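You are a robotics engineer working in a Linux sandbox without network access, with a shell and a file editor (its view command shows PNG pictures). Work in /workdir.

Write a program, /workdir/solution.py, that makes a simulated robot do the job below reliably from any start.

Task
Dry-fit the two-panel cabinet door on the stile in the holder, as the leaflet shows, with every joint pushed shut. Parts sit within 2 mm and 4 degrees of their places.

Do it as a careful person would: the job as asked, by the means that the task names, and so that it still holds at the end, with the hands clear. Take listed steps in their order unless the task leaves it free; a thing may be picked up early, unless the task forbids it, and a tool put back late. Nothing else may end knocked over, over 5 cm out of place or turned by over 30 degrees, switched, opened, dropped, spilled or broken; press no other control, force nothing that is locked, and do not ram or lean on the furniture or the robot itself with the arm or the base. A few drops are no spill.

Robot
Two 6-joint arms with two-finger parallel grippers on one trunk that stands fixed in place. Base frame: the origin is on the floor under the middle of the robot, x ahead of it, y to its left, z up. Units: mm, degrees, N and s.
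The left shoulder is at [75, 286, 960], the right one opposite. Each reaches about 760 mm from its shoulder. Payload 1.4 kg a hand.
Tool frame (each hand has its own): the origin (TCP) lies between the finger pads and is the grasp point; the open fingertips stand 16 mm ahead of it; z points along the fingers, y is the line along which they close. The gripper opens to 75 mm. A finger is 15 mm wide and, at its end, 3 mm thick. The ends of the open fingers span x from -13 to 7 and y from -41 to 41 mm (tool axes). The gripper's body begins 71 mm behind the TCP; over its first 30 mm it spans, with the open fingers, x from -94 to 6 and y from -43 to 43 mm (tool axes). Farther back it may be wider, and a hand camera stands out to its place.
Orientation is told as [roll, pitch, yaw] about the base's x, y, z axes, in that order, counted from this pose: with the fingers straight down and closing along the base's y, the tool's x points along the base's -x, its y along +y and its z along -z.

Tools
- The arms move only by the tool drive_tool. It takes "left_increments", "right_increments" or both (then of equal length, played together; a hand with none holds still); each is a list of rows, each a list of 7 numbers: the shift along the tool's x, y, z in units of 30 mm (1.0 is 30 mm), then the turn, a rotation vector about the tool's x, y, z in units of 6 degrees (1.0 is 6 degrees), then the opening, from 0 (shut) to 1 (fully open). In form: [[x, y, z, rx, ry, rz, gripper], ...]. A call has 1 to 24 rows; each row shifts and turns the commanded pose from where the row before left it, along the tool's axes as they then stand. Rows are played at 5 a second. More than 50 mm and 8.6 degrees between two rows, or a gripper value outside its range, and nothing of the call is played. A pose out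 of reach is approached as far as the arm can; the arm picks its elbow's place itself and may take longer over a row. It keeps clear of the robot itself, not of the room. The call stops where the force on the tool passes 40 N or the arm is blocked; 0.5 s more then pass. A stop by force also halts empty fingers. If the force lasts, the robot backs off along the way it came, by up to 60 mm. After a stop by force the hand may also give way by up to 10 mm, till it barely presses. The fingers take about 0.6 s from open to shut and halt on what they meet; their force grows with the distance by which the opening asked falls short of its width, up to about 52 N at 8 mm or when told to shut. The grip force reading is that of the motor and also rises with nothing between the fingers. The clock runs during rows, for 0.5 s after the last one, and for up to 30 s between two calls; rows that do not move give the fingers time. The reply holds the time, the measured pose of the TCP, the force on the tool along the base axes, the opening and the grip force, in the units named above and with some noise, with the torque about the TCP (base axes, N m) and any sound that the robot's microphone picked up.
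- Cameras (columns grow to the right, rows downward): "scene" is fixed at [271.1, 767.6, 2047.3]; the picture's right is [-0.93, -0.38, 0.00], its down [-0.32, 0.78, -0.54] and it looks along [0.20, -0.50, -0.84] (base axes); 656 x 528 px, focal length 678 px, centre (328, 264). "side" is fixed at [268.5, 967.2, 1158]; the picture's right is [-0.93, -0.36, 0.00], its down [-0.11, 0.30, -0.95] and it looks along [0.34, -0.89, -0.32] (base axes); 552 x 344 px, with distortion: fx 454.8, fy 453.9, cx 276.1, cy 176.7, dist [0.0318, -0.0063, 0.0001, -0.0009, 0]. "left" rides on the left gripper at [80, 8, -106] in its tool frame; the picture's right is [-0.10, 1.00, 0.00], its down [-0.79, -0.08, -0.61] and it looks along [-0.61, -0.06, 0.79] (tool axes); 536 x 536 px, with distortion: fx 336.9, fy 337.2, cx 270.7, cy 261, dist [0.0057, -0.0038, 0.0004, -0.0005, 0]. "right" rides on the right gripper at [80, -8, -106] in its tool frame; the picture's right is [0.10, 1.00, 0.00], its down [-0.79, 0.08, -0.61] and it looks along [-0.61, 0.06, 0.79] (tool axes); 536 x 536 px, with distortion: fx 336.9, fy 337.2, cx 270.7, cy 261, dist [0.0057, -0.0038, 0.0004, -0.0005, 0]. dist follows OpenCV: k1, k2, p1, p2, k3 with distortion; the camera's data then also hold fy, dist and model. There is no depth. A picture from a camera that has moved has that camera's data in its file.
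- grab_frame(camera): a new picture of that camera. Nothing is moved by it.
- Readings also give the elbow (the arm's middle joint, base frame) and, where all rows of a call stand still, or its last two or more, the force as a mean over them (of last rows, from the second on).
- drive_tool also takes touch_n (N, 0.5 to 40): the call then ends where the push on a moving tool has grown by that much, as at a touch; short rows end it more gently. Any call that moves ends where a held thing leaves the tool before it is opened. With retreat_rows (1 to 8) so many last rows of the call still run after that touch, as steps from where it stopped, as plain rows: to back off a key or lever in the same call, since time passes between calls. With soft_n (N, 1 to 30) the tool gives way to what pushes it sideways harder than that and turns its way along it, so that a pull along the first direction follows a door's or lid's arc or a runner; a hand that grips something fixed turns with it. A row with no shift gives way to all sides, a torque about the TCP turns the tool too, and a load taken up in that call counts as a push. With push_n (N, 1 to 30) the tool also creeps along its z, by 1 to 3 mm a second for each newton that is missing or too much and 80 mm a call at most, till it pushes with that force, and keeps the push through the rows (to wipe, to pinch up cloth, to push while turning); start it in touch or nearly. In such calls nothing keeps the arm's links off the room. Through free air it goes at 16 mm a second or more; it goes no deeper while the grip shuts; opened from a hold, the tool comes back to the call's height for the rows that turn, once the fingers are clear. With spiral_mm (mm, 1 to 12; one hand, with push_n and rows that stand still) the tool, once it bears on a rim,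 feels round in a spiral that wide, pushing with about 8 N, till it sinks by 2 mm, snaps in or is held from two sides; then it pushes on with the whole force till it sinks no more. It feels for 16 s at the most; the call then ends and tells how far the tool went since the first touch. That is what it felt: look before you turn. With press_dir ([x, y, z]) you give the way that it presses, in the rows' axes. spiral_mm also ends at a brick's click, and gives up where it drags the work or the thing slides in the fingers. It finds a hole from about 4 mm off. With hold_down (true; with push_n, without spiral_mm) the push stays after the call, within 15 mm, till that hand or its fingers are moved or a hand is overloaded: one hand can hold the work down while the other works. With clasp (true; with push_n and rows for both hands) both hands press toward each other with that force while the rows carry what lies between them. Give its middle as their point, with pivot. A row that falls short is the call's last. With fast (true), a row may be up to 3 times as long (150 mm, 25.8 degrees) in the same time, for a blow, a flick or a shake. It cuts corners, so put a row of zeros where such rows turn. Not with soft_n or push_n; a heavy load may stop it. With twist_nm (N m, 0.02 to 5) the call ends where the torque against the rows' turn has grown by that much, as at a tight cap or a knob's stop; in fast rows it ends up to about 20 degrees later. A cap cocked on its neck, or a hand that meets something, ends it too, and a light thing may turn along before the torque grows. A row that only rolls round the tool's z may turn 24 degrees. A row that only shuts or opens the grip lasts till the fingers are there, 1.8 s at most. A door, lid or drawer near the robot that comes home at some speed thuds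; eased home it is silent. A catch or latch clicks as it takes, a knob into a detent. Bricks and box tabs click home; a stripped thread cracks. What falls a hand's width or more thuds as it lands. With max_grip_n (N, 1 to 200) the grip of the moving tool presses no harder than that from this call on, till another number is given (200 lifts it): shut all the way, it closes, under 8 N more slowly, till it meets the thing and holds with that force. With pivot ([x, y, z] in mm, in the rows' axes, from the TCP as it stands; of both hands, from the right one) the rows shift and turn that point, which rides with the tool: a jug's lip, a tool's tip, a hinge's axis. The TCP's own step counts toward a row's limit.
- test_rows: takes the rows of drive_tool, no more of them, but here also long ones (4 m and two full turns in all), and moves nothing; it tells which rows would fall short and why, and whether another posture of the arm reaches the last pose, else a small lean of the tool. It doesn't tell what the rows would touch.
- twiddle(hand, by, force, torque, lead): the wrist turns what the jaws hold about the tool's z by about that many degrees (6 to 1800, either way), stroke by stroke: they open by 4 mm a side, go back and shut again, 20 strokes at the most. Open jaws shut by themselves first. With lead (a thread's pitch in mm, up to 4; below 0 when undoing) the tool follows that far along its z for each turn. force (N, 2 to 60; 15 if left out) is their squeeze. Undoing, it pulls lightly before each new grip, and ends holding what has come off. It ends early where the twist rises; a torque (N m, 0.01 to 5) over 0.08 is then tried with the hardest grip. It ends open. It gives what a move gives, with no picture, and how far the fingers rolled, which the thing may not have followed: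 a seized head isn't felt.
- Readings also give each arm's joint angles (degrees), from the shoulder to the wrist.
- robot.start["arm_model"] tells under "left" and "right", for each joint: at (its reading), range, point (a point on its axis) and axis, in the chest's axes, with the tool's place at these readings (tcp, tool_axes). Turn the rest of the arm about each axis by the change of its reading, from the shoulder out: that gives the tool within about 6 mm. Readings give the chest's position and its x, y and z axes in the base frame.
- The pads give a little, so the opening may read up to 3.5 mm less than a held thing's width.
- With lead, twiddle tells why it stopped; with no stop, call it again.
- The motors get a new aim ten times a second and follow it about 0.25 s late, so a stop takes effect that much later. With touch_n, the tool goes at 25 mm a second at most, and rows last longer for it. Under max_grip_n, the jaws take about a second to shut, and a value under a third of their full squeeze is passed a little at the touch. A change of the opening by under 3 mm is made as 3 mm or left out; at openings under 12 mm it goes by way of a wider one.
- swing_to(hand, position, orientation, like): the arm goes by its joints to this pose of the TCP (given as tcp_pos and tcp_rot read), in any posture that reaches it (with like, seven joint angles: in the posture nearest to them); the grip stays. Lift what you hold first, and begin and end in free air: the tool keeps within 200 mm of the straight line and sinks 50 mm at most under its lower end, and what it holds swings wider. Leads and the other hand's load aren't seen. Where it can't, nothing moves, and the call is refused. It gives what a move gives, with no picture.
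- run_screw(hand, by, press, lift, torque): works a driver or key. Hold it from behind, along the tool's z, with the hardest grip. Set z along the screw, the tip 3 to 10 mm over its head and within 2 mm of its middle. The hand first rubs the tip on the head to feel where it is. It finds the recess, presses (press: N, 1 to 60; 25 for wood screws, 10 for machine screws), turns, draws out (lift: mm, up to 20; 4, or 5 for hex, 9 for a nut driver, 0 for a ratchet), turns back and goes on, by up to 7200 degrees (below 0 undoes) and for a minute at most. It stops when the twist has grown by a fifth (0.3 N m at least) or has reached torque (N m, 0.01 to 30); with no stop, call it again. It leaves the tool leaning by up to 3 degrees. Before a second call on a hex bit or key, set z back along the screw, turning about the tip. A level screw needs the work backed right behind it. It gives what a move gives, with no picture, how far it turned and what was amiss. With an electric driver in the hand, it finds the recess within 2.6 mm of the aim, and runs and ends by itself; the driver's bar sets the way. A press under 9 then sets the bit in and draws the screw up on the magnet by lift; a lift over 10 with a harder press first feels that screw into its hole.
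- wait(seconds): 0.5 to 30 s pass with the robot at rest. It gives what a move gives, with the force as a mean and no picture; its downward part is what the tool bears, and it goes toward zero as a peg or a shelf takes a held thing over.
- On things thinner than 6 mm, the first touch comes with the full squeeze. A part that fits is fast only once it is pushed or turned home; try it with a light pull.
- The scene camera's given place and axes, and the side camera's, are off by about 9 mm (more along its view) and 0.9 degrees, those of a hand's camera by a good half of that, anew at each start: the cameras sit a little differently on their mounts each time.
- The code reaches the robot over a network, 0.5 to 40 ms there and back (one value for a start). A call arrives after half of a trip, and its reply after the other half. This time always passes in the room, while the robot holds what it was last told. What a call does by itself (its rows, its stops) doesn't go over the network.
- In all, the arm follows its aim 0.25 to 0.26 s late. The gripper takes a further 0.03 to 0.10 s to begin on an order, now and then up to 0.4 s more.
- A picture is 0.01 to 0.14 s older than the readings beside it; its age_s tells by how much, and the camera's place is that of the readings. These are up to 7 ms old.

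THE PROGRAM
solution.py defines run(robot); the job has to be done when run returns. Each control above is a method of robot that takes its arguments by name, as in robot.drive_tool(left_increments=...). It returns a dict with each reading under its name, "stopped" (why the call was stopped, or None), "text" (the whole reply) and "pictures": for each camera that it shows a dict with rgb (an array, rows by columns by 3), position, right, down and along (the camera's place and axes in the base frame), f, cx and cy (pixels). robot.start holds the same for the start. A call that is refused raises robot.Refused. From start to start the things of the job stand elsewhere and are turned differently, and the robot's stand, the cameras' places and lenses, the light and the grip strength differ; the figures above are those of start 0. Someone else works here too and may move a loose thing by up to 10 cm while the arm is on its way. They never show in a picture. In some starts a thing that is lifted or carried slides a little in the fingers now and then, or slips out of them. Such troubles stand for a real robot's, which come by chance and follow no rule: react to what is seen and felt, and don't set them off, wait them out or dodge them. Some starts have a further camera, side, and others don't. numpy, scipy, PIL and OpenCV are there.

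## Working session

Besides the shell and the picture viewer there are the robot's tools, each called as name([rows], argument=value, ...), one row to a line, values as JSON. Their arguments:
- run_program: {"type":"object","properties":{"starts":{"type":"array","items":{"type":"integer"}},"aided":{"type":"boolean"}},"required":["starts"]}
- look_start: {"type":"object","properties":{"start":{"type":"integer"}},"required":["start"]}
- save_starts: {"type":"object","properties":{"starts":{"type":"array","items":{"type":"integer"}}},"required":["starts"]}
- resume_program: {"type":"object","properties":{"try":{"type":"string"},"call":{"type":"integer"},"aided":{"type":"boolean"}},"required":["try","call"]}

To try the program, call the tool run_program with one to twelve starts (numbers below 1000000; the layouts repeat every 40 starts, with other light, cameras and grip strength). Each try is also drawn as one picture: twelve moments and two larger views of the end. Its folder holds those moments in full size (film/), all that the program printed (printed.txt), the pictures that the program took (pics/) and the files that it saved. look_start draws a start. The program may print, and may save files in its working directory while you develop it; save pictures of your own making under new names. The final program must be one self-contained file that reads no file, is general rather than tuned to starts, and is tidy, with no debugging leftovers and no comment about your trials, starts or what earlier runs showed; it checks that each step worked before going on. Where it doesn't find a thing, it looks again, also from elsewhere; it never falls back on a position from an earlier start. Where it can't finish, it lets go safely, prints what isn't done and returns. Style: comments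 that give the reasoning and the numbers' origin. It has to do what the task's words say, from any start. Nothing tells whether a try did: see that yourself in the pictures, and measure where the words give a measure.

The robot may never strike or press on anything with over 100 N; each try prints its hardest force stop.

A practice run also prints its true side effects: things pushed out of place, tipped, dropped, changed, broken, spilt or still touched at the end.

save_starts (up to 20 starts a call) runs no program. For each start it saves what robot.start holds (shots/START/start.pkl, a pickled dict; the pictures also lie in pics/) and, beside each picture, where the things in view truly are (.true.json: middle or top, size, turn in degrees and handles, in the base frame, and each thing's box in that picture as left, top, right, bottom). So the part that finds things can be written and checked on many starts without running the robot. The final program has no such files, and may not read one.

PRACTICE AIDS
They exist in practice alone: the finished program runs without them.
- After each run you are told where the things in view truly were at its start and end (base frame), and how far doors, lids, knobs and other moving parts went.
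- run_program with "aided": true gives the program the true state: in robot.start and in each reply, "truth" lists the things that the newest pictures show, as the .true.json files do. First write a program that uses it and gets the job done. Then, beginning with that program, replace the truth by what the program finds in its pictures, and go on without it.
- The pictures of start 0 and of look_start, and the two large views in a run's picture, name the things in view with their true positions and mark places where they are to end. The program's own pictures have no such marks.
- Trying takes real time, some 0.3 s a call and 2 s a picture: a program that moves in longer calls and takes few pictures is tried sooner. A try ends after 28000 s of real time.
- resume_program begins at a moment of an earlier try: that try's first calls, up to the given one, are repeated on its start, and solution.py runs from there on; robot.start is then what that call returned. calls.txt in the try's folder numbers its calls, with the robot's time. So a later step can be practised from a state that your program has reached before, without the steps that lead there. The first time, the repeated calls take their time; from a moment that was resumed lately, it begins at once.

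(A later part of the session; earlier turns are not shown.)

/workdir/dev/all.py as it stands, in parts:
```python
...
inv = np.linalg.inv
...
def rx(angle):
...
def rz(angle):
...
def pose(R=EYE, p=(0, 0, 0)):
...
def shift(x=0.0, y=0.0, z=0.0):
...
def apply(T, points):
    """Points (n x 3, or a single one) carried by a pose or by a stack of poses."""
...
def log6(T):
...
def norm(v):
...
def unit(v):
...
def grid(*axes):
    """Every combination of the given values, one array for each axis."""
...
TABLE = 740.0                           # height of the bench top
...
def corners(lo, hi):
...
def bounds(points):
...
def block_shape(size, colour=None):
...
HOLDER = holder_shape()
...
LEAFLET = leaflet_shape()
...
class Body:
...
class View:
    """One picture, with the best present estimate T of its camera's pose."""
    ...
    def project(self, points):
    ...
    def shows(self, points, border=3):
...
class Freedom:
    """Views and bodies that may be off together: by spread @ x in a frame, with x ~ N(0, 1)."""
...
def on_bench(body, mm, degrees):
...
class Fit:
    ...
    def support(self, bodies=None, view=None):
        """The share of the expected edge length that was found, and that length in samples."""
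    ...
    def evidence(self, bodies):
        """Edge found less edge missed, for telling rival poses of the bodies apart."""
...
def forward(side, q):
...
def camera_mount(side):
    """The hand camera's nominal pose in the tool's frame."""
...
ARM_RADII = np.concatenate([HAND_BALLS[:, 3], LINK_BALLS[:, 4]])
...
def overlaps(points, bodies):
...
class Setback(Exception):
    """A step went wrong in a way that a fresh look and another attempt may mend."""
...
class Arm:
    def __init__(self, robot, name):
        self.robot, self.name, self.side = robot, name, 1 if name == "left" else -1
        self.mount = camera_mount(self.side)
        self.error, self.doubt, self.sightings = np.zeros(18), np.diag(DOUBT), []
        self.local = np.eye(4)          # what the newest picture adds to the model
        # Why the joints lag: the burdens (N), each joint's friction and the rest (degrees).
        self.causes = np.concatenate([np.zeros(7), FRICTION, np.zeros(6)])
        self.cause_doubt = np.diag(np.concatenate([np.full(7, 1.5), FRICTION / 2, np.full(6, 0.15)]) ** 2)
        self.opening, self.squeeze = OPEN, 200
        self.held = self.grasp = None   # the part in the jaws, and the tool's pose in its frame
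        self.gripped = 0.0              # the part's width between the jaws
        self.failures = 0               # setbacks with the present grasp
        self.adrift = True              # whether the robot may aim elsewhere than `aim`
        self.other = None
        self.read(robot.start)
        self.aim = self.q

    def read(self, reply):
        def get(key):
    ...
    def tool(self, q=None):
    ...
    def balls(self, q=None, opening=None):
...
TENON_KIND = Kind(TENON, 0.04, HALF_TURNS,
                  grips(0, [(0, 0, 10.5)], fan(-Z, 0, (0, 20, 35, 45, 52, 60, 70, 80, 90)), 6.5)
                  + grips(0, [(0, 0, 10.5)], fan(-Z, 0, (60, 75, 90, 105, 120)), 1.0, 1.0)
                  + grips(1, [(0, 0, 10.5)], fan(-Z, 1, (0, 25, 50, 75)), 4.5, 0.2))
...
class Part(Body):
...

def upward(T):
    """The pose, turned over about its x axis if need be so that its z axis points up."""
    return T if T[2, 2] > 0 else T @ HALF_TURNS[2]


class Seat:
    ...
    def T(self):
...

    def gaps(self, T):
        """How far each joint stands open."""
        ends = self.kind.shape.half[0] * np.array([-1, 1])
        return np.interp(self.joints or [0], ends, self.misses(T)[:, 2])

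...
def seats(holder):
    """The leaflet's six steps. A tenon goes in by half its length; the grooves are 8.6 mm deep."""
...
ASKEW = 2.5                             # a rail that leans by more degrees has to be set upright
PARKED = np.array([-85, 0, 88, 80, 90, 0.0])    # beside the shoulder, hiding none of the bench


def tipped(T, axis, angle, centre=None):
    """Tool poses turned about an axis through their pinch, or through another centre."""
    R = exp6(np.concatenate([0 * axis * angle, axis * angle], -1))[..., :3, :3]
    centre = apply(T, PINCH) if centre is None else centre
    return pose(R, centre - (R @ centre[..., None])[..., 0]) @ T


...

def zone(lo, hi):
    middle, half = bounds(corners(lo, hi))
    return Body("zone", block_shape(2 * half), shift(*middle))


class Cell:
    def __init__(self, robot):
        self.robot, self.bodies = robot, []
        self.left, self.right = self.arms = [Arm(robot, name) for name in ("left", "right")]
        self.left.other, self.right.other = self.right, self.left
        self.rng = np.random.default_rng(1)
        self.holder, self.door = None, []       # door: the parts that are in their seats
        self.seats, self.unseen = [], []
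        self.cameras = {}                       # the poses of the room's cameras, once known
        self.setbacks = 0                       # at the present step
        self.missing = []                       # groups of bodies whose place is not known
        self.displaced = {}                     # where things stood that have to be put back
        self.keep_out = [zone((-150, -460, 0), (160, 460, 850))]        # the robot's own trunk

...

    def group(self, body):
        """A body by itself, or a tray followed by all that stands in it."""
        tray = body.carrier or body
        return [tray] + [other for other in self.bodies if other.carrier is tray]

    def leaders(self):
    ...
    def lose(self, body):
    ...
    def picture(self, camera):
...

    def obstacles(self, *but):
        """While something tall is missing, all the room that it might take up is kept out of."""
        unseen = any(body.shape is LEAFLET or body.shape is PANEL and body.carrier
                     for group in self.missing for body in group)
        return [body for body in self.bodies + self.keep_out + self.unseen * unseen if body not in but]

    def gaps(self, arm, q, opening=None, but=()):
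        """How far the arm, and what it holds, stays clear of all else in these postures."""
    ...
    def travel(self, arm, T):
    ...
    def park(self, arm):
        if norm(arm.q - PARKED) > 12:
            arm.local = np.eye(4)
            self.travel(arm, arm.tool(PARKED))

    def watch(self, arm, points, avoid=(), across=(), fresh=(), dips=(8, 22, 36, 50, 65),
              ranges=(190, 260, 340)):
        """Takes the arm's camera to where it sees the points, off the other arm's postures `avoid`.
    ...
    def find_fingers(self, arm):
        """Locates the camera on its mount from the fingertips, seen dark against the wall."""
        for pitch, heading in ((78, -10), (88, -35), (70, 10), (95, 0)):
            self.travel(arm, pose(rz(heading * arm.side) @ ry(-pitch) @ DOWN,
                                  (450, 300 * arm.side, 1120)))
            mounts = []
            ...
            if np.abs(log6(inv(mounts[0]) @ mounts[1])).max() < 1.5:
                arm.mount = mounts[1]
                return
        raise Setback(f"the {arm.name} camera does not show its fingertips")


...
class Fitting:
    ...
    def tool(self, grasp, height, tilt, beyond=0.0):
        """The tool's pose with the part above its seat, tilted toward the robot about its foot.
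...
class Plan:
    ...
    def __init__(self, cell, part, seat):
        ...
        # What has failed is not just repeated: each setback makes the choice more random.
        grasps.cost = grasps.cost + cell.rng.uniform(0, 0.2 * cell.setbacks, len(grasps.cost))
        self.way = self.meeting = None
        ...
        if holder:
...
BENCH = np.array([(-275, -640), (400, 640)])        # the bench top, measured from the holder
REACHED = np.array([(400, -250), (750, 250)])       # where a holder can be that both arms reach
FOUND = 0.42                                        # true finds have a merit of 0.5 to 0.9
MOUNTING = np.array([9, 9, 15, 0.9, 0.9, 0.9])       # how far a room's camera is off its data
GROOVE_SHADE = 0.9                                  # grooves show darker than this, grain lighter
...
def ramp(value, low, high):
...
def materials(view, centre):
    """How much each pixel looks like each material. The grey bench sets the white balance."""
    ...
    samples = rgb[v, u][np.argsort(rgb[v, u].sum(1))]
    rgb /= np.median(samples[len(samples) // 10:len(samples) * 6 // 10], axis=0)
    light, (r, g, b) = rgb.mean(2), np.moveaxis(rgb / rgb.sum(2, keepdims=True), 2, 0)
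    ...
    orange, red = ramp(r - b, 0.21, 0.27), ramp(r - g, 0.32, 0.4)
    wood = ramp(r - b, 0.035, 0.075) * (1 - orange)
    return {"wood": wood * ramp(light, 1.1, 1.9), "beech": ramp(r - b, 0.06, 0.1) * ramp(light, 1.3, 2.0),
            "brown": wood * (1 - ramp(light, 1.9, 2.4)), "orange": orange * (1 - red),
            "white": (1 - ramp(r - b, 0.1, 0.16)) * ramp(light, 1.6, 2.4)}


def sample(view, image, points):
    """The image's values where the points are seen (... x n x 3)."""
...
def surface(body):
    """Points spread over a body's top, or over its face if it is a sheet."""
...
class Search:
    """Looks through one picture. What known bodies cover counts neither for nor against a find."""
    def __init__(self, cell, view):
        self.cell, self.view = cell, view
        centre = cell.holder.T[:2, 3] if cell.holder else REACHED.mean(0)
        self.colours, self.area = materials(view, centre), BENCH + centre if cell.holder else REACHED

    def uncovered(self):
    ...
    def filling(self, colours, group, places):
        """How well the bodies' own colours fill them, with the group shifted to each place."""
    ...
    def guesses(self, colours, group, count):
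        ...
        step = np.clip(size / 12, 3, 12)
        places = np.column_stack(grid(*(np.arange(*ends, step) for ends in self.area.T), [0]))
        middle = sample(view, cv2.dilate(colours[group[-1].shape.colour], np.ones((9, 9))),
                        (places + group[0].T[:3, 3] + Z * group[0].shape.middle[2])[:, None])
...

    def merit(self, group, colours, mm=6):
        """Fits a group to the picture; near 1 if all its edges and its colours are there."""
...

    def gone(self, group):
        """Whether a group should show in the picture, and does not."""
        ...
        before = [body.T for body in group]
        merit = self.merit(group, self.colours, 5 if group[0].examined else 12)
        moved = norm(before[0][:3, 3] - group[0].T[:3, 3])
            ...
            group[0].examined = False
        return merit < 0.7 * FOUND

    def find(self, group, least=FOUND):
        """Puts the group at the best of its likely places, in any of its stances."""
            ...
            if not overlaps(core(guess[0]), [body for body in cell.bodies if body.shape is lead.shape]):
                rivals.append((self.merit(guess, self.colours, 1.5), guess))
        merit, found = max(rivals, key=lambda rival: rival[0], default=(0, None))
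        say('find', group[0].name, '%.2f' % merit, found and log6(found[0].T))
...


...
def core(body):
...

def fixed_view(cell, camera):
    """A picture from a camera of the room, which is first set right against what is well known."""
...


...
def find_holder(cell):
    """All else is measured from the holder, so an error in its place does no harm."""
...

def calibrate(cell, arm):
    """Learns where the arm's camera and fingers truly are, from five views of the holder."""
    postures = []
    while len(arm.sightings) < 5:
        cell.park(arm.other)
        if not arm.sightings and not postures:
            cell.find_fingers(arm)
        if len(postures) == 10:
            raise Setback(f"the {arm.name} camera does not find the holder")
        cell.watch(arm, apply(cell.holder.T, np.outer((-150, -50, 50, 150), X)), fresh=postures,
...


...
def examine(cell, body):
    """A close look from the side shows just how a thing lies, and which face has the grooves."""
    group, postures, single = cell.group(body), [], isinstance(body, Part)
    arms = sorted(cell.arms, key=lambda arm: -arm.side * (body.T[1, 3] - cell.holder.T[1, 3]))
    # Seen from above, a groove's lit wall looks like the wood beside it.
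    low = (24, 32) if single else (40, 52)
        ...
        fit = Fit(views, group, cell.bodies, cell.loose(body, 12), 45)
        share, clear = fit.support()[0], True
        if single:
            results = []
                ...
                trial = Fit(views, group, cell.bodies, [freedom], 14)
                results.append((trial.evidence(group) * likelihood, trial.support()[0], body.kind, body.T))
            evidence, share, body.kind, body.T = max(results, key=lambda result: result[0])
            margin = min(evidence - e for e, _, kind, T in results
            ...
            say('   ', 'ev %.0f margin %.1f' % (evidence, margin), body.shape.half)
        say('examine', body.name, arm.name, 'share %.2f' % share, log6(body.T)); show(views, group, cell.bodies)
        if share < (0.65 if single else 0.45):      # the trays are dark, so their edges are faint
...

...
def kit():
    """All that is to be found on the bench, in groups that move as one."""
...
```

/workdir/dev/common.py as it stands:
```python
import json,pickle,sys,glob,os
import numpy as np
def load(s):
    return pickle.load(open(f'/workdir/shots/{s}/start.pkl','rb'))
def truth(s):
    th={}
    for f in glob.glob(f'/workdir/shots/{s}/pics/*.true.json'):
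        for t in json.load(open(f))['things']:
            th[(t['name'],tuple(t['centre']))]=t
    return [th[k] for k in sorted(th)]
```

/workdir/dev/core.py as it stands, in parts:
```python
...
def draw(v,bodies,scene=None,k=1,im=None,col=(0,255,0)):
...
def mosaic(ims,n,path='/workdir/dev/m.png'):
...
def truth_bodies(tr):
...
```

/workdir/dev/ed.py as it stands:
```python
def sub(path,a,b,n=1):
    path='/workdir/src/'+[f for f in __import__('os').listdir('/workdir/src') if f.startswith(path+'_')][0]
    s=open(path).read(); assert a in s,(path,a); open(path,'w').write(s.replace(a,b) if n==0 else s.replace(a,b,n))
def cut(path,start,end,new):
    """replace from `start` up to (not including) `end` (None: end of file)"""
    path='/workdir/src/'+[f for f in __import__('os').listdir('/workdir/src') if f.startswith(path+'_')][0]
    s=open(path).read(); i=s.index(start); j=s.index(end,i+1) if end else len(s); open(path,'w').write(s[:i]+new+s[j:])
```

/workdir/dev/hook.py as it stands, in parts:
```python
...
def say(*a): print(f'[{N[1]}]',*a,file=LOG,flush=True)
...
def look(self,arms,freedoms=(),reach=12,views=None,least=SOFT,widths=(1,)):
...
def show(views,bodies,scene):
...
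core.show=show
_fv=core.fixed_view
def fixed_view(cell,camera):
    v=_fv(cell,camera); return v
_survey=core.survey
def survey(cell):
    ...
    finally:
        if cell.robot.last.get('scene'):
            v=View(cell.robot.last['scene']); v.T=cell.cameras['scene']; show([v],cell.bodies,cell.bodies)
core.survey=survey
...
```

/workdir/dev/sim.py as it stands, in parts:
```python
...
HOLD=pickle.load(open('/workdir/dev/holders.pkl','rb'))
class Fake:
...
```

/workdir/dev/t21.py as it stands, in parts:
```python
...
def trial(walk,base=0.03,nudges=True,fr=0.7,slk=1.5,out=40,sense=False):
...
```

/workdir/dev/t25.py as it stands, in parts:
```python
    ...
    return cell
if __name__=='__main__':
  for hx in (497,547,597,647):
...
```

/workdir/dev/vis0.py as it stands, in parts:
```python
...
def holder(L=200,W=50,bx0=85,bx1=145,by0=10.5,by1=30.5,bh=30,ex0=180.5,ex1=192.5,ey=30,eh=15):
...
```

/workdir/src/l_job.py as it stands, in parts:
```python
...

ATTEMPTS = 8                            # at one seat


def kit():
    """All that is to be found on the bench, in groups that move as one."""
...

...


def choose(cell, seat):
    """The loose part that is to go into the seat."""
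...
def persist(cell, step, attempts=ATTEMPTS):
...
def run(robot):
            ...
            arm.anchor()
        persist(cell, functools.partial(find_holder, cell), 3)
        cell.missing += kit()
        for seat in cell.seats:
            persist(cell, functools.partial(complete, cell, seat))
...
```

```bash
cd /workdir/dev; cat t11.py; ls ../shots | wc -l; ls ../runs/*/scene.pkl | wc -l; python3 - <<'E'
from sim import *
import core
# how much of the bench do parked arms hide?
cams=[np.array(load(n)['pictures']['scene']['position']) for n in range(60)]
print(np.round(cams)[:20].tolist())
cell=Cell(Fake(0))
pts=np.column_stack(grid(range(350,801,50),range(-550,551,50),[760]))
def hidden(arm,q,eye):
    b=arm.balls(np.array(q,float),75); d=unit(pts-eye); v=b-eye
    return ((norm(v)**2-(d@v.T)**2<(ARM_RADII+10)**2)).any(1)
C={'now':(-85,0,88,80,90,0),'back':(-140,0,88,80,90,0),'fwd':(-50,0,88,80,90,0),'low':(-100,45,88,20,90,0),'lowback':(-135,45,88,20,90,0),'lowfwd':(-70,45,88,20,90,0),'tuck':(-85,-60,160,60,90,0),'tuck0':(0,-60,150,70,90,0),'tuck-40':(-40,-60,150,70,90,0)}
for k,q in C.items():
    h=np.array([[hidden(a,q,e).mean() for a in cell.arms] for e in cams]); 
    print(k,forward(1,q)[:3,3].round(),'mean %.3f'%h.sum(1).mean(),'worst',(100*np.sort(h.sum(1))[::-1][:12]).round(), 'minz',(cell.left.balls(np.array(q,float),75)[:,2]-ARM_RADII).min().round()); C[k]=h
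print('best',(100*np.sort(np.min(list(C.values()),0).sum(1))[::-1][:12]).round())
E
```

```text
from sim import *
import core
core.say=lambda *a: out.append(a[1][0].upper()+a[2])
ims=[]
for n in map(int,sys.argv[1:]):
    cell=Cell(Fake(n)); out=[]; t=time.time()
    cell.park=lambda a:0; cell.robot.grab_frame=lambda camera: cell.robot.start
    try: find_holder(cell)
    except Setback as e: print(n,e,out); continue
    cell.missing+=kit(); S=Search(cell,fixed_view(cell,'scene'))
    for g in sorted(cell.missing, key=lambda group: -norm(group[0].shape.half)): S.find(g)
    h=HOLD[n][1]; M=pose(rz(-90),(h[0],h[1],774.5))@inv(cell.holder.T); err=[]
    for b in truth_bodies(truth(n)):
        c=[norm((M@p.T)[:2,3]-b.T[:2,3]) for p in cell.bodies if p.shape is b.shape]
        if b.shape is not TENON and min(c,default=99)>8: err.append('%s:%.0f'%(b.name.split()[-1],min(c,default=999)))
    print(n,*out,err,'%.0fs'%(time.time()-t),flush=True)
    ims.append(draw(S.view,cell.bodies))
mosaic(ims[:4],2)
60
43
[[271.0, 768.0, 2047.0], [-186.0, 642.0, 2012.0], [347.0, 679.0, 1666.0], [509.0, -853.0, 1441.0], [363.0, -590.0, 1741.0], [367.0, 734.0, 1593.0], [141.0, 564.0, 1775.0], [403.0, -787.0, 1524.0], [388.0, 795.0, 1497.0], [138.0, 620.0, 1786.0], [566.0, 802.0, 1668.0], [-27.0, 509.0, 1755.0], [247.0, 918.0, 1449.0], [-389.0, 820.0, 2283.0], [367.0, 807.0, 1673.0], [376.0, 906.0, 1451.0], [821.0, 826.0, 1480.0], [614.0, -967.0, 1812.0], [240.0, -858.0, 1438.0], [901.0, -763.0, 2023.0]]
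now [  84.  569. 1048.] mean 0.027 worst [57. 45. 24. 10.  8.  7.  3.  3.  1.  1.  0.  0.] minz 1002.0
back [-147.  473. 1048.] mean 0.007 worst [23. 15.  5.  0.  0.  0.  0.  0.  0.  0.  0.  0.] minz 1002.0
fwd [ 233.  507. 1048.] mean 0.082 worst [51. 35. 33. 33. 31. 25. 24. 23. 23. 23. 23. 21.] minz 1002.0
low [-26. 789. 789.] mean 0.003 worst [16.  2.  0.  0.  0.  0.  0.  0.  0.  0.  0.  0.] minz 773.0
lowback [-291.  651.  789.] mean 0.000 worst [2. 0. 0. 0. 0. 0. 0. 0. 0. 0. 0. 0.] minz 773.0
lowfwd [230. 767. 789.] mean 0.013 worst [23. 17.  9.  6.  5.  4.  3.  3.  3.  2.  1.  1.] minz 773.0
tuck [ 67. 384. 868.] mean 0.008 worst [31.  9.  5.  0.  0.  0.  0.  0.  0.  0.  0.  0.] minz 851.0
tuck0 [137. 300. 911.] mean 0.009 worst [23. 12.  7.  3.  2.  2.  2.  1.  1.  1.  1.  1.] minz 895.0
tuck-40 [119. 350. 911.] mean 0.008 worst [26. 13.  6.  1.  1.  0.  0.  0.  0.  0.  0.  0.] minz 895.0
best [2. 0. 0. 0. 0. 0. 0. 0. 0. 0. 0. 0.]
```

```bash
cd /workdir/dev; python3 - <<'E'
from sim import *
cams=[np.array(load(n)['pictures']['scene']['position']) for n in range(60)]
cell=Cell(Fake(0))
pts=np.column_stack(grid(range(350,801,50),range(-550,551,50),[760]))
def hidden(arm,q,eye):
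    b=arm.balls(np.array(q,float),75); d=unit(pts-eye); v=b-eye
    return ((norm(v)**2-(d@v.T)**2<(ARM_RADII+10)**2)).any(1)
C={'now':(-85,0,88,80,90,0),'back':(-140,0,88,80,90,0),'a':(-140,25,75,70,90,0),'b':(-115,25,75,70,90,0),'c':(-140,-45,130,80,90,0),'d':(-140,40,50,80,90,0),'e':(-100,-55,140,80,90,0),'f':(-140,20,100,30,90,0)}
for k,q in C.items():
    h=np.array([[hidden(a,q,e).mean() for a in cell.arms] for e in cams]); 
    print(k,forward(1,q)[:3,3].round(),'mean %.3f'%h.sum(1).mean(),'worst',(100*np.sort(h.sum(1))[::-1][:8]).round(),np.argsort(-h.sum(1))[:4], 'minz',(cell.left.balls(np.array(q,float),75)[:,2]-ARM_RADII).min().round()); C[k]=h
for k in C: print(k,(100*np.sort(np.minimum(C[k],C['now']).sum(1))[::-1][:6]).round())
print([cams[i].round() for i in np.argsort(-C['now'].sum(1))[:5]])
E
```

```text
now [  84.  569. 1048.] mean 0.027 worst [57. 45. 24. 10.  8.  7.  3.  3.] [48 56 29 43] minz 1002.0
back [-147.  473. 1048.] mean 0.007 worst [23. 15.  5.  0.  0.  0.  0.  0.] [56 48 29 43] minz 1002.0
a [-232.  545.  972.] mean 0.002 worst [12.  1.  0.  0.  0.  0.  0.  0.] [56 48  0  1] minz 955.0
b [-101.  646.  972.] mean 0.006 worst [26.  7.  2.  0.  0.  0.  0.  0.] [56 48 29  0] minz 955.0
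c [-10. 359. 984.] mean 0.022 worst [22. 20. 16.  9.  8.  8.  8.  7.] [56 48 29 13] minz 968.0
d [-272.  578.  978.] mean 0.001 worst [6. 0. 0. 0. 0. 0. 0. 0.] [56  0  2  1] minz 962.0
e [ 49. 361. 949.] mean 0.014 worst [44. 21. 14.  2.  1.  0.  0.  0.] [56 48 29 43] minz 933.0
f [-273.  579.  908.] mean 0.002 worst [12.  2.  0.  0.  0.  0.  0.  0.] [56 48  0  1] minz 892.0
now [57. 45. 24. 10.  8.  7.]
back [23. 15.  5.  0.  0.  0.]
a [12.  1.  0.  0.  0.  0.]
b [26.  7.  2.  0.  0.  0.]
c [21. 20. 10.  6.  6.  5.]
d [6. 0. 0. 0. 0. 0.]
e [37. 20. 10.  1.  0.  0.]
f [12.  2.  0.  0.  0.  0.]
[array([-347., -734., 1729.]), array([-814., -873., 1919.]), array([-549.,  679., 2122.]), array([-402.,  899., 2248.]), array([-389.,  820., 2283.])]
```

```bash
cd /workdir/dev; cat > t26.py <<'E'
from sim import *
import core
core.say=lambda *a:0
for n in range(60):
    v=View(load(n)['pictures']['scene']); v.T=HOLD[n][0] if n in HOLD else v.T
    if n not in HOLD: continue
    h=HOLD[n][1]
    rgb=cv2.GaussianBlur(v.rgb.astype(np.float32),(0,0),1.0)+1
    spots=np.column_stack(grid(range(-200,300,10),range(-560,561,10),[TABLE]))+(*h[:2],0)
    u,w=v.project(spots[v.shows(spots)]).astype(int).T
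    s=rgb[w,u][np.argsort(rgb[w,u].sum(1))]; bench=np.median(s[len(s)//10:len(s)*6//10],0)
    M=materials(v,h[:2]); out=[]
    for b in truth_bodies(truth(n)):
        if 'rail' in b.name:
            if abs(b.T[2,2])>.9: b.T=b.T@pose(rx(90))
            p=surface(b); u,w=v.project(p).astype(int).T; ok=v.shows(p)
            if ok.any(): out.append((np.median(rgb[w[ok],u[ok]],0),M['wood'][w[ok],u[ok]].mean()))
    if out:
        c,f=max(out,key=lambda o:o[0].sum()); k=c/bench; 
        if f<.9: print(n,bench.round(),c.round(),'r-b %.3f light %.1f fill %.2f'%((k[0]-k[2])/k.sum(),k.mean(),f))
print(len(HOLD))
E
python3 t26.py
```

```text
0 [72. 71. 73.] [253. 247. 211.] r-b 0.063 light 3.3 fill 0.67
11 [72. 71. 72.] [255. 253. 213.] r-b 0.054 light 3.4 fill 0.49
21 [53. 52. 53.] [214. 185. 151.] r-b 0.117 light 3.5 fill 0.67
23 [44. 43. 43.] [116. 105.  90.] r-b 0.074 light 2.4 fill 0.50
27 [63. 60. 57.] [209. 197. 157.] r-b 0.063 light 3.1 fill 0.66
29 [61. 58. 57.] [243. 225. 186.] r-b 0.063 light 3.7 fill 0.73
40
```

```bash
cd /workdir; PYTHONPATH=dev python3 - <<'E'
from ed import *
sub('k',"""    rgb /= np.median(""","""    clipped = ramp(rgb.max(2), 225, 250)                # overexposed wood turns white
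    rgb /= np.median(""")
sub('k',"wood = ramp(r - b, 0.035, 0.075) * (1 - orange)","wood = ramp(r - b + 0.05 * clipped, 0.035, 0.075) * (1 - orange)")
sub('k','''"beech": ramp(r - b, 0.06, 0.1) * ramp(light, 1.3, 2.0),
''','''
            "beech": ramp(r - b + 0.05 * clipped, 0.06, 0.1) * ramp(light, 1.3, 2.0),
''')
sub('k',"ramp(light, 1.1, 1.9), \n","ramp(light, 1.1, 1.9),\n")
sub('k',"""        self.colours, self.area = materials(view, centre), BENCH + centre if cell.holder else REACHED
""","""        self.colours, self.centre = materials(view, centre), centre
""")
sub('k',"""        places = np.column_stack(grid(*(np.arange(*ends, step) for ends in self.area.T), [0]))
""","""        area = self.centre + {HOLDER: REACHED, LEAFLET: BENCH}.get(group[0].shape, WORKTOP)
        places = np.column_stack(grid(*(np.arange(*ends, step) for ends in area.T), [0]))
""")
sub('k',"cell.holder.T[:2, 3] if cell.holder else REACHED.mean(0)","cell.holder.T[:2, 3] if cell.holder else MIDDLE")
sub('k',"""REACHED = np.array([(400, -250), (750, 250)])       # where a holder can be that both arms reach
""","""WORKTOP = np.array([(-275, -620), (270, 620)])      # that part of it where an arm can get at things
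MIDDLE = np.array([575.0, 0])                       # of where a holder can be that both arms reach
REACHED = np.array([(-175, -250), (175, 250)])      # that area, measured from its middle
""")
E
cd dev; cat > t27.py <<'E'
from sim import *
import core,glob
log=[]
core.say=lambda *a: log.append(a)
def alltruth(n):
    out=[]
    for m in (n%40,n%40+40):
        if m<60:
            for b in truth_bodies(truth(m)):
                if not any(o.name==b.name and norm(o.T[:3,3]-b.T[:3,3])<5 for o in out): out.append(b)
    return out
def cases():
    seen={}
    for f in sorted(glob.glob('/workdir/runs/*/scene.pkl')):
        if int(f.split('/')[-2][:3]) in (33,34,35): continue
        seen.setdefault(int(f.split('start')[1].split('/')[0]),f)
    return [(n,f) for n,f in sorted(seen.items())]+[(n,None) for n in range(60) if n not in seen]
def one(n,f):
    cell=Cell(Fake(n if n<60 else n%40)); del log[:]
    p=pickle.load(open(f,'rb')) if f else cell.robot.start['pictures']['scene']
    cell.park=lambda a:0; cell.robot.grab_frame=lambda camera: {'pictures':{'scene':p}}
    if f:
        for a in cell.arms: a.q=np.array([-85,0,88,80,90,0.])
    core.searches=lambda cell: iter([Search(cell,fixed_view(cell,'scene'))])
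    core.calibrate=lambda *a:0
    try: find_holder(cell)
    except Setback as e: return print(n,e,log[-1][2]),None
    out=['H'+log[-1][2]]; cell.missing[:]=kit(); S=Search(cell,fixed_view(cell,'scene'))
    h=HOLD[n%40][1]; M=pose(rz(-90),(h[0],h[1],774.5))@inv(cell.holder.T); T=alltruth(n)
    if norm(M[:3,3]-0)>0 and norm(cell.holder.T[:2,3]-h[:2])>45: out.append('OFF%d'%norm(cell.holder.T[:2,3]-h[:2]))
    for g in sorted(cell.missing, key=lambda group: -norm(group[0].shape.half)):
        S.find(g); m=log[-1][2]; tag=''
        if g[0] in cell.bodies and g[0].name!='leaflet':
            ref=g[0] if g[0].name!='stand' else g[1]
            d=min([norm((M@ref.T)[:2,3]-b.T[:2,3]) for b in T if b.name.split()[-1]==ref.name],default=999)
            tag='!%d'%d if d>12 else ''
        elif g[0] not in cell.bodies: tag='-'
        out.append(g[0].name[:3]+m[1:]+tag)
    ph=[]
    for g in kit()[3:5]+[[Part('tenon',TENON_KIND)]]:
        S.find(g,9); ph.append(g[0].name[0]+log[-1][2][1:])
    print(n,'P' if f else ' ',*out,'|',*ph,flush=True)
    return cell,S
if __name__=='__main__':
    C=cases(); a=sys.argv[1:]
    if a[0]=='half': C=C[int(a[1])::2]
    else: C=[c for c in C if str(c[0]) in a]
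    ims=[]
    for n,f in C:
        cell,S=one(n,f)
        if S: ims.append(draw(S.view,cell.bodies))
    if a[0]!='half': mosaic(ims[:4],2)
E
(python3 t27.py half 0 > /tmp/a0 2>&1 &  python3 t27.py half 1 > /tmp/a1 2>&1; wait); sort -n /tmp/a0 /tmp/a1
```

```text
Still running in the background as job /tmp/bash_jobs.1000/01d6f7a9a10d (pid 10341).
```

```bash
cat /tmp/bash_jobs.1000/01d6f7a9a10d/stdout | sed 's/lea//; s/sta//; s/blo//; s/sti/s/g; s/rai/r/g; s/H0//'
```

```text
0 P .76 .93 s.90 s.77 .78 .70 r.67 r.89 r.78 | s.20 r.33 t.37
1   .57 .83 s.81 s.28- .86 .77 r.83 r.74 r.72 | s.28 r.42 t.43
2   .69 .96 s.81 s.77 .55 .70 r.74 r.89 r.67 | s.32 r.25 t.41
3 P .86 .73 s.91 s.86 .79 .60 r.70 r.78 r.60 | s.31 r.20 t.23
4   .63 .82 s.96 s.77 .82 .59 r.73 r.73 r.64 | s.20 r.31 t.34
5 P .65 .92 s.96 s.73 .78 .58 r.74 r.94 r.89 | s.21 r.29 t.44
6 P .73 .73 s.94 s.64 .76 .72 r.81 r.81 r.64 | s.28 r.26 t.36
7 P .75 .89 s.96 s.75 .84 .73 r.75 r.70 r.69 | s.34 r.32 t.57
8   .66 .90 s.96 s.70 .65 .69 r.72 r.95 r.93 | s.46 r.42 t.32
9 P .72 .93 s.94 s.93 .77 .80 r.68 r.87 r.63 | s.16 r.20 t.40
10   .80 .95 s.94 s.89 .74 .60 r.78 r.89 r.67 | s.15 r.03 t.36
11 P .71 .87 s.61 s.58 .79 .78 r.85 r.76 r.74 | s.23 r.17 t.46
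12 P .49 .93 s.77 s.69 .79 .72 r.69 r.94 r.86 | s.40 r.35 t.24
13   .52 .76 s.68 s.34- .80 .77 r.65 r.84 r.67 | s.29 r.60 t.59
14   .73 .92 s.93 s.90 .76 .70 r.64 r.94 r.83 | s.18 r.36 t.36
15   .60 .89 s.94 s.82 .75 .74 r.71 r.95 r.87 | s.42 r.33 t.44
16   .51 .93 s.96 s.72 .61 .64 r.73 r.87 r.87 | s.26 r.25 t.00
17   .82 .82 s.92 s.72 .81 .58 r.58!48 r.76 r.49!17 | s.47 r.30 t.46
18   .75 .13- s.70 s.33- .87 .61 r.67 r.71 r.28- | s.33 r.28 t.56
19   .65 .76 s.75 s.68 .68 .66 r.72 r.83 r.74 | s.18 r.19 t.43
20 P .64 .76 s.79 s.69 .70 .71 r.70 r.75 r.69 | s.20 r.25 t.45
21 P .71 .94 s.93 s.72 .84 .70 r.73 r.79 r.70 | s.35 r.45 t.32
22 P .71 .95 s.76 s.66 .80 .69 r.75 r.85 r.65 | s.17 r.40 t.49
23 the holder is not found 0.20
24   .77 .72 s.80 s.76 .40- .67 r.72 r.95 r.91 | s.19 r.22 t.61
25   .81 .69 s.96 s.64 .69 .72 r.68 r.91 r.71 | s.42 r.34 t.33
26   .76 .78 s.95 s.79 .75 .60 r.74 r.94 r.93 | s.18 r.25 t.33
27   .76 .80 s.72 s.64 .79 .70 r.42 r.37- r.37- | s.34 r.37 t.52
28 the holder is not found 0.21
29 the holder is not found 0.11
30   .75 .84 s.94 s.71 .78 .53 r.59 r.77 r.62 | s.36 r.31 t.48
31   .86 .91 s.94 s.88 .86 .74 r.63 r.45!12 r.30- | s.45 r.30 t.56
32   .53 .81 s.37- s.37- .75!25 .68!27 r.59 r.85 r.83!13 | s.42 r.75 t.54
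33   .50 .92 s.84 s.34- .82 .79 r.85 r.82 r.74 | s.34 r.72 t.42
34   .67 .20- s.96 s.95 .63 .45!13 r.57 r.58 r.52 | s.39 r.24 t.67
35 P .63 .92 s.98 s.92 .82 .61 r.82 r.69 r.69 | s.45 r.34 t.00
36 P .53 .67 s.83 s.73 .79 .74 r.64 r.88 r.87 | s.16 r.35 t.43
37   .77 .73 s.96 s.84 .86 .64 r.70 r.66 r.61!18 | s.39 r.27 t.39
38   .79 .73 s.89 s.76 .71 .66 r.71 r.95 r.87 | s.44 r.31 t.40
39   .67 .35- s.63 s.70 .66 .58 r.76 r.76 r.73 | s.29 r.21 t.29
40   .59 .90 s.82 s.75 .79 .79 r.62 r.96 r.75 | s.17 r.25 t.30
41 P .78 .83 s.84 s.86 .68 .52!15 r.75 r.73 r.70 | s.17 r.18 t.49
42 P .67 .93 s.63 s.75 .63 .61 r.63 r.64 r.63 | s.26 r.23 t.26
43   .58 .61 s.84 s.23- .74 .65!16 r.67 r.82 r.68 | s.23 r.43 t.44
44 P .55 .18- s.70 s.27- .69 .48 r.71 r.88 r.79 | s.16 r.68 t.51
45   .64 .21- s.97 s.45!411 .75 .55 r.74 r.79 r.65 | s.39 r.64 t.61
46   .55 .97 s.86 s.72 .77 .77 r.62 r.92 r.84 | s.16 r.24 t.42
47   .77 .88 s.73 s.45!592 .83 .57 r.77 r.48!22 r.48!130 | s.32 r.73 t.64
48 the holder is not found 0.29
49   .59 .69 s.94 s.28- .84 .77 r.87 r.85 r.72 | s.28 r.56 t.55
50 P .62 .89 s.46 s.61 .65 .57 r.40- r.55 r.53 | s.15 r.32 t.38
51   .76 .80 s.71 s.68 .80 .68 r.77 r.63 r.56 | s.23 r.51 t.32
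52   .70 .75 s.95 s.74 .69 .66 r.76 r.79 r.68 | s.38 r.25 t.39
53   .64 .16- s.96 s.66 .60 .54 r.70 r.74 r.70 | s.37 r.29 t.41
54   .79 .96 s.94 s.90 .74 .62 r.64 r.91 r.71 | s.19 r.30 t.48
55   .49 .90 s.83 s.83 .71 .74 r.72 r.92 r.85 | s.18 r.27 t.46
56 the holder is not found 0.16
57   .75 .95 s.95 s.86 .73 .54 r.76 r.93 r.84 | s.16 r.21 t.41
58   .80 .92 s.96 s.71 .82 .61 r.74 r.76 r.74 | s.40 r.29 t.49
59 P .62 .65 s.92 s.69 .64 .71 r.68 r.80 r.69 | s.16 r.33 t.48
69 P .81 .96 s.86!17 s.80!18 .87!18 .63!19 r.81!17 r.77!17 r.73!17 | s.39 r.29 t.45
77 P .71 .95 s.96 s.91 .82 .63 r.73 r.94 r.76 | s.21 r.36 t.41
```

```bash
cd /workdir; PYTHONPATH=dev python3 - <<'E'
from ed import *
sub('k',"FOUND = 0.42                                        # true finds have a merit of 0.5 to 0.9\n",
"SURE, LIKELY = 0.55, 0.38                           # true finds have a merit of 0.5 to 0.9\n")
sub('k',"# how far a room's camera is off its data","# how far the scene camera is off its data")
sub('k',"MOUNTING = np.array([9, 9, 15, 0.9, 0.9, 0.9])       #","MOUNTING = np.array([9, 9, 15, 0.9, 0.9, 0.9])      #")
sub('k',"""        centre = cell.holder.T[:2, 3] if cell.holder else MIDDLE
        self.colours, self.centre = materials(view, centre), centre

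    def uncovered(self):
        covered = np.zeros(self.view.rgb.shape[:2], np.uint8)
        for body in self.cell.bodies + self.view.screens:
            for hull in body.shape.hulls:
""","""        self.colours = materials(view, cell.centre)

    def uncovered(self, but=()):
        covered = np.zeros(self.view.rgb.shape[:2], np.uint8)
        for body in self.cell.bodies + self.view.screens:
            for hull in body.shape.hulls if body not in but else ():
""")
sub('k',"area = self.centre +","area = self.cell.centre +")
sub('k',"MIDDLE = np.array([575.0, 0])                       # of where a holder can be that both arms reach\nREACHED = np.array([(-175, -250), (175, 250)])      # that area, measured from its middle\n",
"REACHED = np.array([(-175, -250), (175, 250)])      # where a holder can be, measured from MIDDLE\n")
cut('k',"    def merit(self, group, colours, mm=6):","    def gone(",'''    def likeness(self, colours, group):
        """Near 1 if a group's colours fill it and, for a loose part, do not go on past its ends."""
        lead, spill = group[0], 0
        if isinstance(lead, Part):
            line = np.outer((8, 14, 20, 26) + lead.shape.half.max(), EYE[lead.shape.half.argmax()])
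            spill = sample(self.view, colours[lead.shape.colour], apply(lead.T, [line, -line])).mean(1)
        return np.sqrt(self.filling(colours, group, 0 * EYE)[0]) * (1 - ramp(np.max(spill), 0.6, 1) / 3)

    def merit(self, group, colours, mm=6):
        """Fits a group to the picture; near 1 if all its edges and its colours are there."""
        lead = group[0]
        # Until the holder is found, the camera's own error goes into the bench's height and tilt.
        level = [mm / 6, 0.3, 0.3] if self.cell.holder else [12, 1.5, 1.5]
        freedom = Freedom(group, pose(EYE, lead.T[:3, 3]),
                          [mm, mm, *level, min(mm, 9) / norm(lead.shape.half) / DEG])
        scene = list(dict.fromkeys(self.cell.bodies + group))
        share, length = Fit([self.view], group, scene, [freedom], mm).support()
        return share * length / (length + 2) * self.likeness(colours, group)

''')
sub('k',"merit = self.merit(group, self.colours, 5 if","merit = self.merit(group, self.uncovered(group), 5 if")
sub('k',"return merit < 0.7 * FOUND","return merit < 0.75 * LIKELY")
sub('k',"def find(self, group, least=FOUND):","def find(self, group, least):")
sub('k',"""                rivals.append((self.merit(guess, self.colours, 1.5), guess))
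""","""                rivals.append((self.merit(guess, self.uncovered([tray, cell.holder]), 1.5), guess))
        # A find that a close look has not borne out is trusted less the next time.
        rivals = [(merit - 0.12 * sum(name == lead.name and norm(place - guess[0].T[:3, 3]) < 30
                                      for name, place in cell.mirages), guess) for merit, guess in rivals]
""")
cut('k',"def fixed_view(cell, camera):","def calibrate(",'''def scene_view(cell):
    """A picture from the scene camera, which is first set right against what is well known."""
    for arm in cell.arms:
        cell.park(arm)
    view = cell.picture("scene")
    known = [body for body in cell.bodies if (body.carrier or body).examined]
    share = 1.0 if cell.scene is None else 0.5
    view.T = view.T if cell.scene is None else cell.scene
    if known:
        fit = Fit([view], known, cell.bodies, [Freedom([view], view.T, share * MOUNTING)], 25 * share)
        if fit.support()[0] < 0.4:
            fit.place(0 * fit.x)
        cell.scene = view.T
    return view


def searches(cell, first):
    """One picture after the other, each with the merit that a find in it needs.

    The hands' cameras look where the scene camera is not enough. Only then must less merit do.
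    """
    done = [first]
    yield first, SURE
    for x, y in ((110, 0), (-90, 0), (-90, 300), (200, 300), (-90, -330), (150, -330)):
        arm = cell.right if y < 0 else cell.left
        with contextlib.suppress(Setback):
            cell.park(arm.other)
            calibrate(cell, arm)
            points = (*cell.centre, TABLE) + corners((x - 90, y - 130, 0), (x + 90, y + 130, 0))
            cell.watch(arm, points, dips=(40, 52, 64), ranges=(340, 420, 500))
            views = [cell.view(arm)]
            if cell.holder:
                cell.look([arm], views=views)
            done.append(Search(cell, views[0]))
            yield done[-1], SURE
    for least, search in itertools.product(((SURE + LIKELY) / 2, LIKELY), done):
        yield search, least


def survey(cell):
    """Checks that everything is still where it was, searches for what is not, and examines that."""
    def needed():
        return [group[0].name for group in cell.missing
                if group[-1].shape not in (BLOCK, STAND) or group[0] in cell.displaced]

    for _ in range(3):
        first = Search(cell, scene_view(cell))
        for body in cell.leaders():
            if first.gone(cell.group(body)):
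                cell.lose(body)
        for search, least in searches(cell, first):
            # Big things come first, as a small one may look like a piece of a big one.
            for group in sorted(cell.missing, key=lambda group: -norm(group[0].shape.half)):
                search.find(group, least)
            if not needed():
                break
        for arm in cell.arms:
            calibrate(cell, arm)
        for body in sorted(cell.leaders(), key=lambda body: body.T[1, 3]):
            if not body.examined and body.shape is not LEAFLET:
                examine(cell, body)
        if not needed():
            return
    del cell.mirages[::2]
    raise Setback("not found: " + ", ".join(needed()))


def find_holder(cell):
    """All else is measured from the holder, so an error in its place does no harm."""
    cell.holder, cell.scene, cell.bodies = None, None, []
    holder = Body("holder", HOLDER, shift(z=TABLE + 34.5))
    for search, least in searches(cell, Search(cell, scene_view(cell))):
        search.find([holder], least - 0.05)
        if holder in cell.bodies:
            break
    else:
        raise Setback("the holder is not found")
    # It stands level on the bench; that it seems not to is the camera's error.
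    view, level = search.view, pose(rz(log6(holder.T)[5]), (*holder.T[:2, 3], TABLE + 34.5))
    view.T, holder.T = level @ inv(holder.T) @ view.T, level
    Fit([view], [holder], [holder], [on_bench(holder, 30, 3), Freedom([view], view.T, MOUNTING)], 6)
    cell.holder, cell.seats, holder.examined = holder, seats(holder), True
    cell.mirages.append((holder.name, holder.T[:3, 3]))


''')
sub('k','''    postures = []
    while len(arm.sightings) < 5:
        cell.park(arm.other)
        if not arm.sightings and not postures:
            cell.find_fingers(arm)
''','''    postures = []
    if not arm.mounted:
        cell.park(arm.other)
        cell.find_fingers(arm)
    while cell.holder and len(arm.sightings) < 5:
        cell.park(arm.other)
''')
sub('k',"""    group, postures, single = cell.group(body), [], isinstance(body, Part)
""","""    group, postures, single = cell.group(body), [], isinstance(body, Part)
    found = body.T[:3, 3]
""")
sub('k',"""        share, clear = fit.support()[0], True
""","""        (share, length), clear = fit.support(), True
""")
sub('k',"results.append((trial.evidence(group) * likelihood, trial.support()[0], body.kind, body.T))","results.append((trial.evidence(group) * likelihood, trial.support(), body.kind, body.T))")
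sub('k',"evidence, share, body.kind, body.T = max(","evidence, (share, length), body.kind, body.T = max(")
cut('k',"        say('examine', body.name",None,'''        search = Search(cell, views[0])
        likeness = search.likeness(search.uncovered(group), group)
        say('examine', body.name, arm.name, 'share %.2f/%d like %.2f' % (share, length, likeness), log6(body.T)); show(views, group, cell.bodies)
        if (share < (0.65 if single else 0.45)      # the trays are dark, so their edges are faint
                or likeness < 0.5 or length < norm(body.shape.half) / 2
                or overlaps(core(body), [other for other in cell.bodies if other not in group])):
            fit.place(0 * fit.x)
        elif clear:
            body.examined = True
            return
    cell.mirages.append((body.name, found))
    cell.lose(body)
''')
sub('e',"        self.mount = camera_mount(self.side)\n","        self.mount, self.mounted = camera_mount(self.side), False      # whether that was measured\n")
sub('g',"arm.mount = mounts[1]\n","arm.mount, arm.mounted = mounts[1], True\n")
cut('g',"PARKED = np.array(","\n\ndef tipped",'''MIDDLE = np.array([575.0, 0])           # of where a holder can be that both arms reach
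# Where an arm waits: beside its shoulder or, if it would there hide the bench, farther back.
PARKS = np.array([(-85, 0, 88, 80, 90, 0), (-140, 40, 50, 80, 90, 0)], float)
''')
cut('g',"        self.seats, self.unseen = [], []","    def group(",'''        self.seats = []
        self.scene = None                       # the scene camera's pose, once known
        self.setbacks = 0                       # at the present step
        self.missing = kit()                    # groups of bodies whose place is not known
        self.mirages = []                       # names and places of finds that may have been false
        self.displaced = {}                     # where things stood that have to be put back
        eye = np.array(robot.start["pictures"]["scene"]["position"], float)
        sights = unit(np.column_stack(grid(range(350, 801, 50), range(-550, 551, 50), [TABLE])) - eye)
        for arm in self.arms:
            balls = arm.balls(PARKS[0]) - eye
            hidden = (norm(balls) ** 2 - (sights @ balls.T) ** 2 < (ARM_RADII + 10) ** 2).any(1)
            arm.parked = PARKS[int(hidden.mean() > 0.02)]

    @property
    def centre(self):
        return self.holder.T[:2, 3] if self.holder else MIDDLE

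    @property
    def fixed(self):
        return [self.holder, *self.door] if self.holder else []

''')
cut('g',"    def obstacles(self, *but):","    def gaps(",'''    def obstacles(self, *but):
        """While something tall is missing, all the room that it might take up is kept out of."""
        tall = any(body.shape is LEAFLET or body.shape is PANEL and body.carrier
                   for group in self.missing for body in group)
        return [body for body in self.bodies if body not in but] + zones(*self.centre, tall)

''')
cut('g',"def zone(lo, hi):","class Cell:",'''@functools.lru_cache(maxsize=8)
def zones(x, y, tall):
    """The room that the arms keep out of, for a holder at x and y."""
    # The robot's own trunk, other people's benches on both sides, odds and ends along the back.
    boxes = [((-150, -460, 0), (160, 460, 850)), ((x + 300, y - 650, 0), (x + 900, y + 650, 1500))] + [
        ((x - 300, y + side * 650, 0), (x + 500, y + side * 1400, 930)) for side in (-1, 1)]
    if tall:    # the leaflet stands behind the holder; the panels' stand may be nearer
        boxes += [((x + near, y - 650, 0), (x + 300, y + 650, top)) for near, top in ((40, 1010), (-100, 890))]
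    return [Body("zone", block_shape(2 * half), shift(*middle))
            for middle, half in (bounds(corners(*box)) for box in boxes)]


''')
sub('g',"""        if norm(arm.q - PARKED) > 12:
            arm.local = np.eye(4)
            self.travel(arm, arm.tool(PARKED))""","""        if norm(arm.q - arm.parked) > 12:
            arm.local = np.eye(4)
            self.travel(arm, arm.tool(arm.parked))""")
sub('e',"        self.other = None\n","        self.other = self.parked = None     # the other arm, and the posture in which this one waits\n")
s=open('src/l_job.py').read(); a=s.index('def kit():'); b=s.index('def choose(')
k=s[a:b]; open('src/l_job.py','w').write(s[:a]+s[b:])
sub('f',"def upward(T):",k+"def upward(T):")
sub('l',"""        persist(cell, functools.partial(find_holder, cell), 3)
        cell.missing += kit()
""","""        persist(cell, functools.partial(take_stock, cell), 4)
""")
sub('l',"def choose(",'''def take_stock(cell):
    """What was taken for the holder counts as that only once a hand's camera has seen it."""
    if not (cell.left.sightings or cell.right.sightings):
        cell.missing = kit()
        find_holder(cell)
    survey(cell)


def choose(''')
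sub('l',"ATTEMPTS = 8 ","ATTEMPTS = 10")
sub('h',"0.2 * cell.setbacks","0.2 * min(cell.setbacks, 6)")
E
python3 - <<'E'
s=open('/workdir/dev/hook.py').read()
a=s.index('_fv=core.fixed_view'); b=s.index('_survey=')
s=s[:a]+s[b:]
s=s.replace("if cell.robot.last.get('scene'):","if cell.robot.last.get('scene') and cell.scene is not None:").replace("cell.cameras['scene']","cell.scene")
open('/workdir/dev/hook.py','w').write(s)
s=open('/workdir/dev/t27.py').read()
s=s.replace("core.searches=lambda cell: iter([Search(cell,fixed_view(cell,'scene'))])","core.searches=lambda cell,first: iter([(first,.4)])").replace("fixed_view(cell,'scene')","scene_view(cell)").replace("S.find(g);","S.find(g,.42);").replace("if a[0]=='half': C=C[int(a[1])::2]","if a[0]=='half': C=[c for c in C if c[1] or c[0] in (1,13,32,33,47,49,45,17)][int(a[1])::2]")
open('/workdir/dev/t27.py','w').write(s)
E
grep -n 'keep_out\|unseen\|PARKED\|FOUND\|zone(' src/*.py; cd dev; (python3 t27.py half 0 > /tmp/a0 2>&1 &  python3 t27.py half 1 > /tmp/a1 2>&1; wait); sort -n /tmp/a0 /tmp/a1 | sed 's/lea//; s/sta//; s/blo//; s/sti/s/g; s/rai/r/g; s/H0//'
```

```text
0 P .77 .93 s.90 s.78 .78 .70 r.67 r.89 r.78 | s.21 r.27 t.45
1   .58 .75 s.82 s.23- .87 .76 r.83 r.75 r.72 | s.22 r.41 t.43
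3 P .90 .75 s.91 s.86 .78 .59 r.70 r.78 r.60 | s.27 r.21 t.23
5 P .74 .93 s.96 s.69 .79 .57 r.74 r.94 r.89 | s.21 r.29 t.47
6 P .75 .72 s.94 s.64 .77 .72 r.82 r.81 r.64 | s.27 r.27 t.32
7 P .77 .90 s.97 s.75 .83 .71 r.75 r.70 r.69 | s.20 r.32 t.54
9 P .78 .91 s.95 s.93 .78 .81 r.71 r.88 r.63 | s.15 r.20 t.36
11 P .72 .75 s.61 s.66 .80 .78 r.85 r.76 r.74 | s.20 r.22 t.52
12 P .70 .93 s.78 s.69 .80 .74 r.71 r.94 r.88 | s.40 r.36 t.43
13   .52 .70 s.66!13 s.34- .80 .78 r.65 r.85 r.68 | s.31 r.59 t.61
17   .83 .81 s.92 s.73 .81 .59 r.52!48 r.76 r.40- | s.44 r.40 t.64
20 P .64 .73 s.79 s.69 .71 .70 r.70 r.75 r.69 | s.20 r.25 t.46
21 P .72 .80 s.93 s.72 .86 .72 r.74 r.78 r.69 | s.35 r.46 t.38
22 P .73 .95 s.76 s.65 .81 .69 r.76 r.86 r.67 | s.19 r.42 t.47
32   .65 .79 s.41- s.41- .78 .72 r.62 r.87 r.85 | s.41 r.63 t.59
33   .51 .84 s.84 s.35- .82 .78 r.86 r.82 r.77 | s.35 r.73 t.42
35 P .67 .91 s.98 s.92 .83 .63 r.81 r.69 r.69 | s.43 r.32 t.48
36 P .63 .26- s.82 s.74 .78 .74 r.64 r.87 r.86 | s.34 r.30 t.35
41 P .79 .81 s.85 s.84 .68 .53!15 r.75 r.74 r.68 | s.17 r.18 t.50
42 P .69 .92 s.63 s.76 .60 .61 r.63 r.65 r.64 | s.20 r.21 t.38
44 P .65 .18- s.69 s.27- .69 .48 r.72 r.89 r.80 | s.15 r.67 t.50
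45   .65 .19- s.97 s.44!411 .76 .57 r.74 r.79 r.64 | s.40 r.64 t.65
47   .77 .83 s.76 s.45!590 .84 .55 r.77 r.50!168 r.80 | s.29 r.73 t.68
49   .59 .68 s.94 s.24- .84 .79 r.86 r.85 r.72 | s.28 r.57 t.57
50 P .66 .78 s.45 s.59 .65 .57 r.40- r.54 r.52 | s.14 r.33 t.00
56 the holder is not found 0.16
59 P .70 .65 s.92 s.69 .63 .73 r.68 r.81 r.68 | s.16 r.29 t.41
69 P .84 .96 s.86!18 s.80!18 .87!18 .62!20 r.80!17 r.77!18 r.74!17 | s.39 r.29 t.43
77 P .79 .94 s.96 s.91 .82 .62 r.72 r.94 r.75 | s.23 r.38 t.42
```

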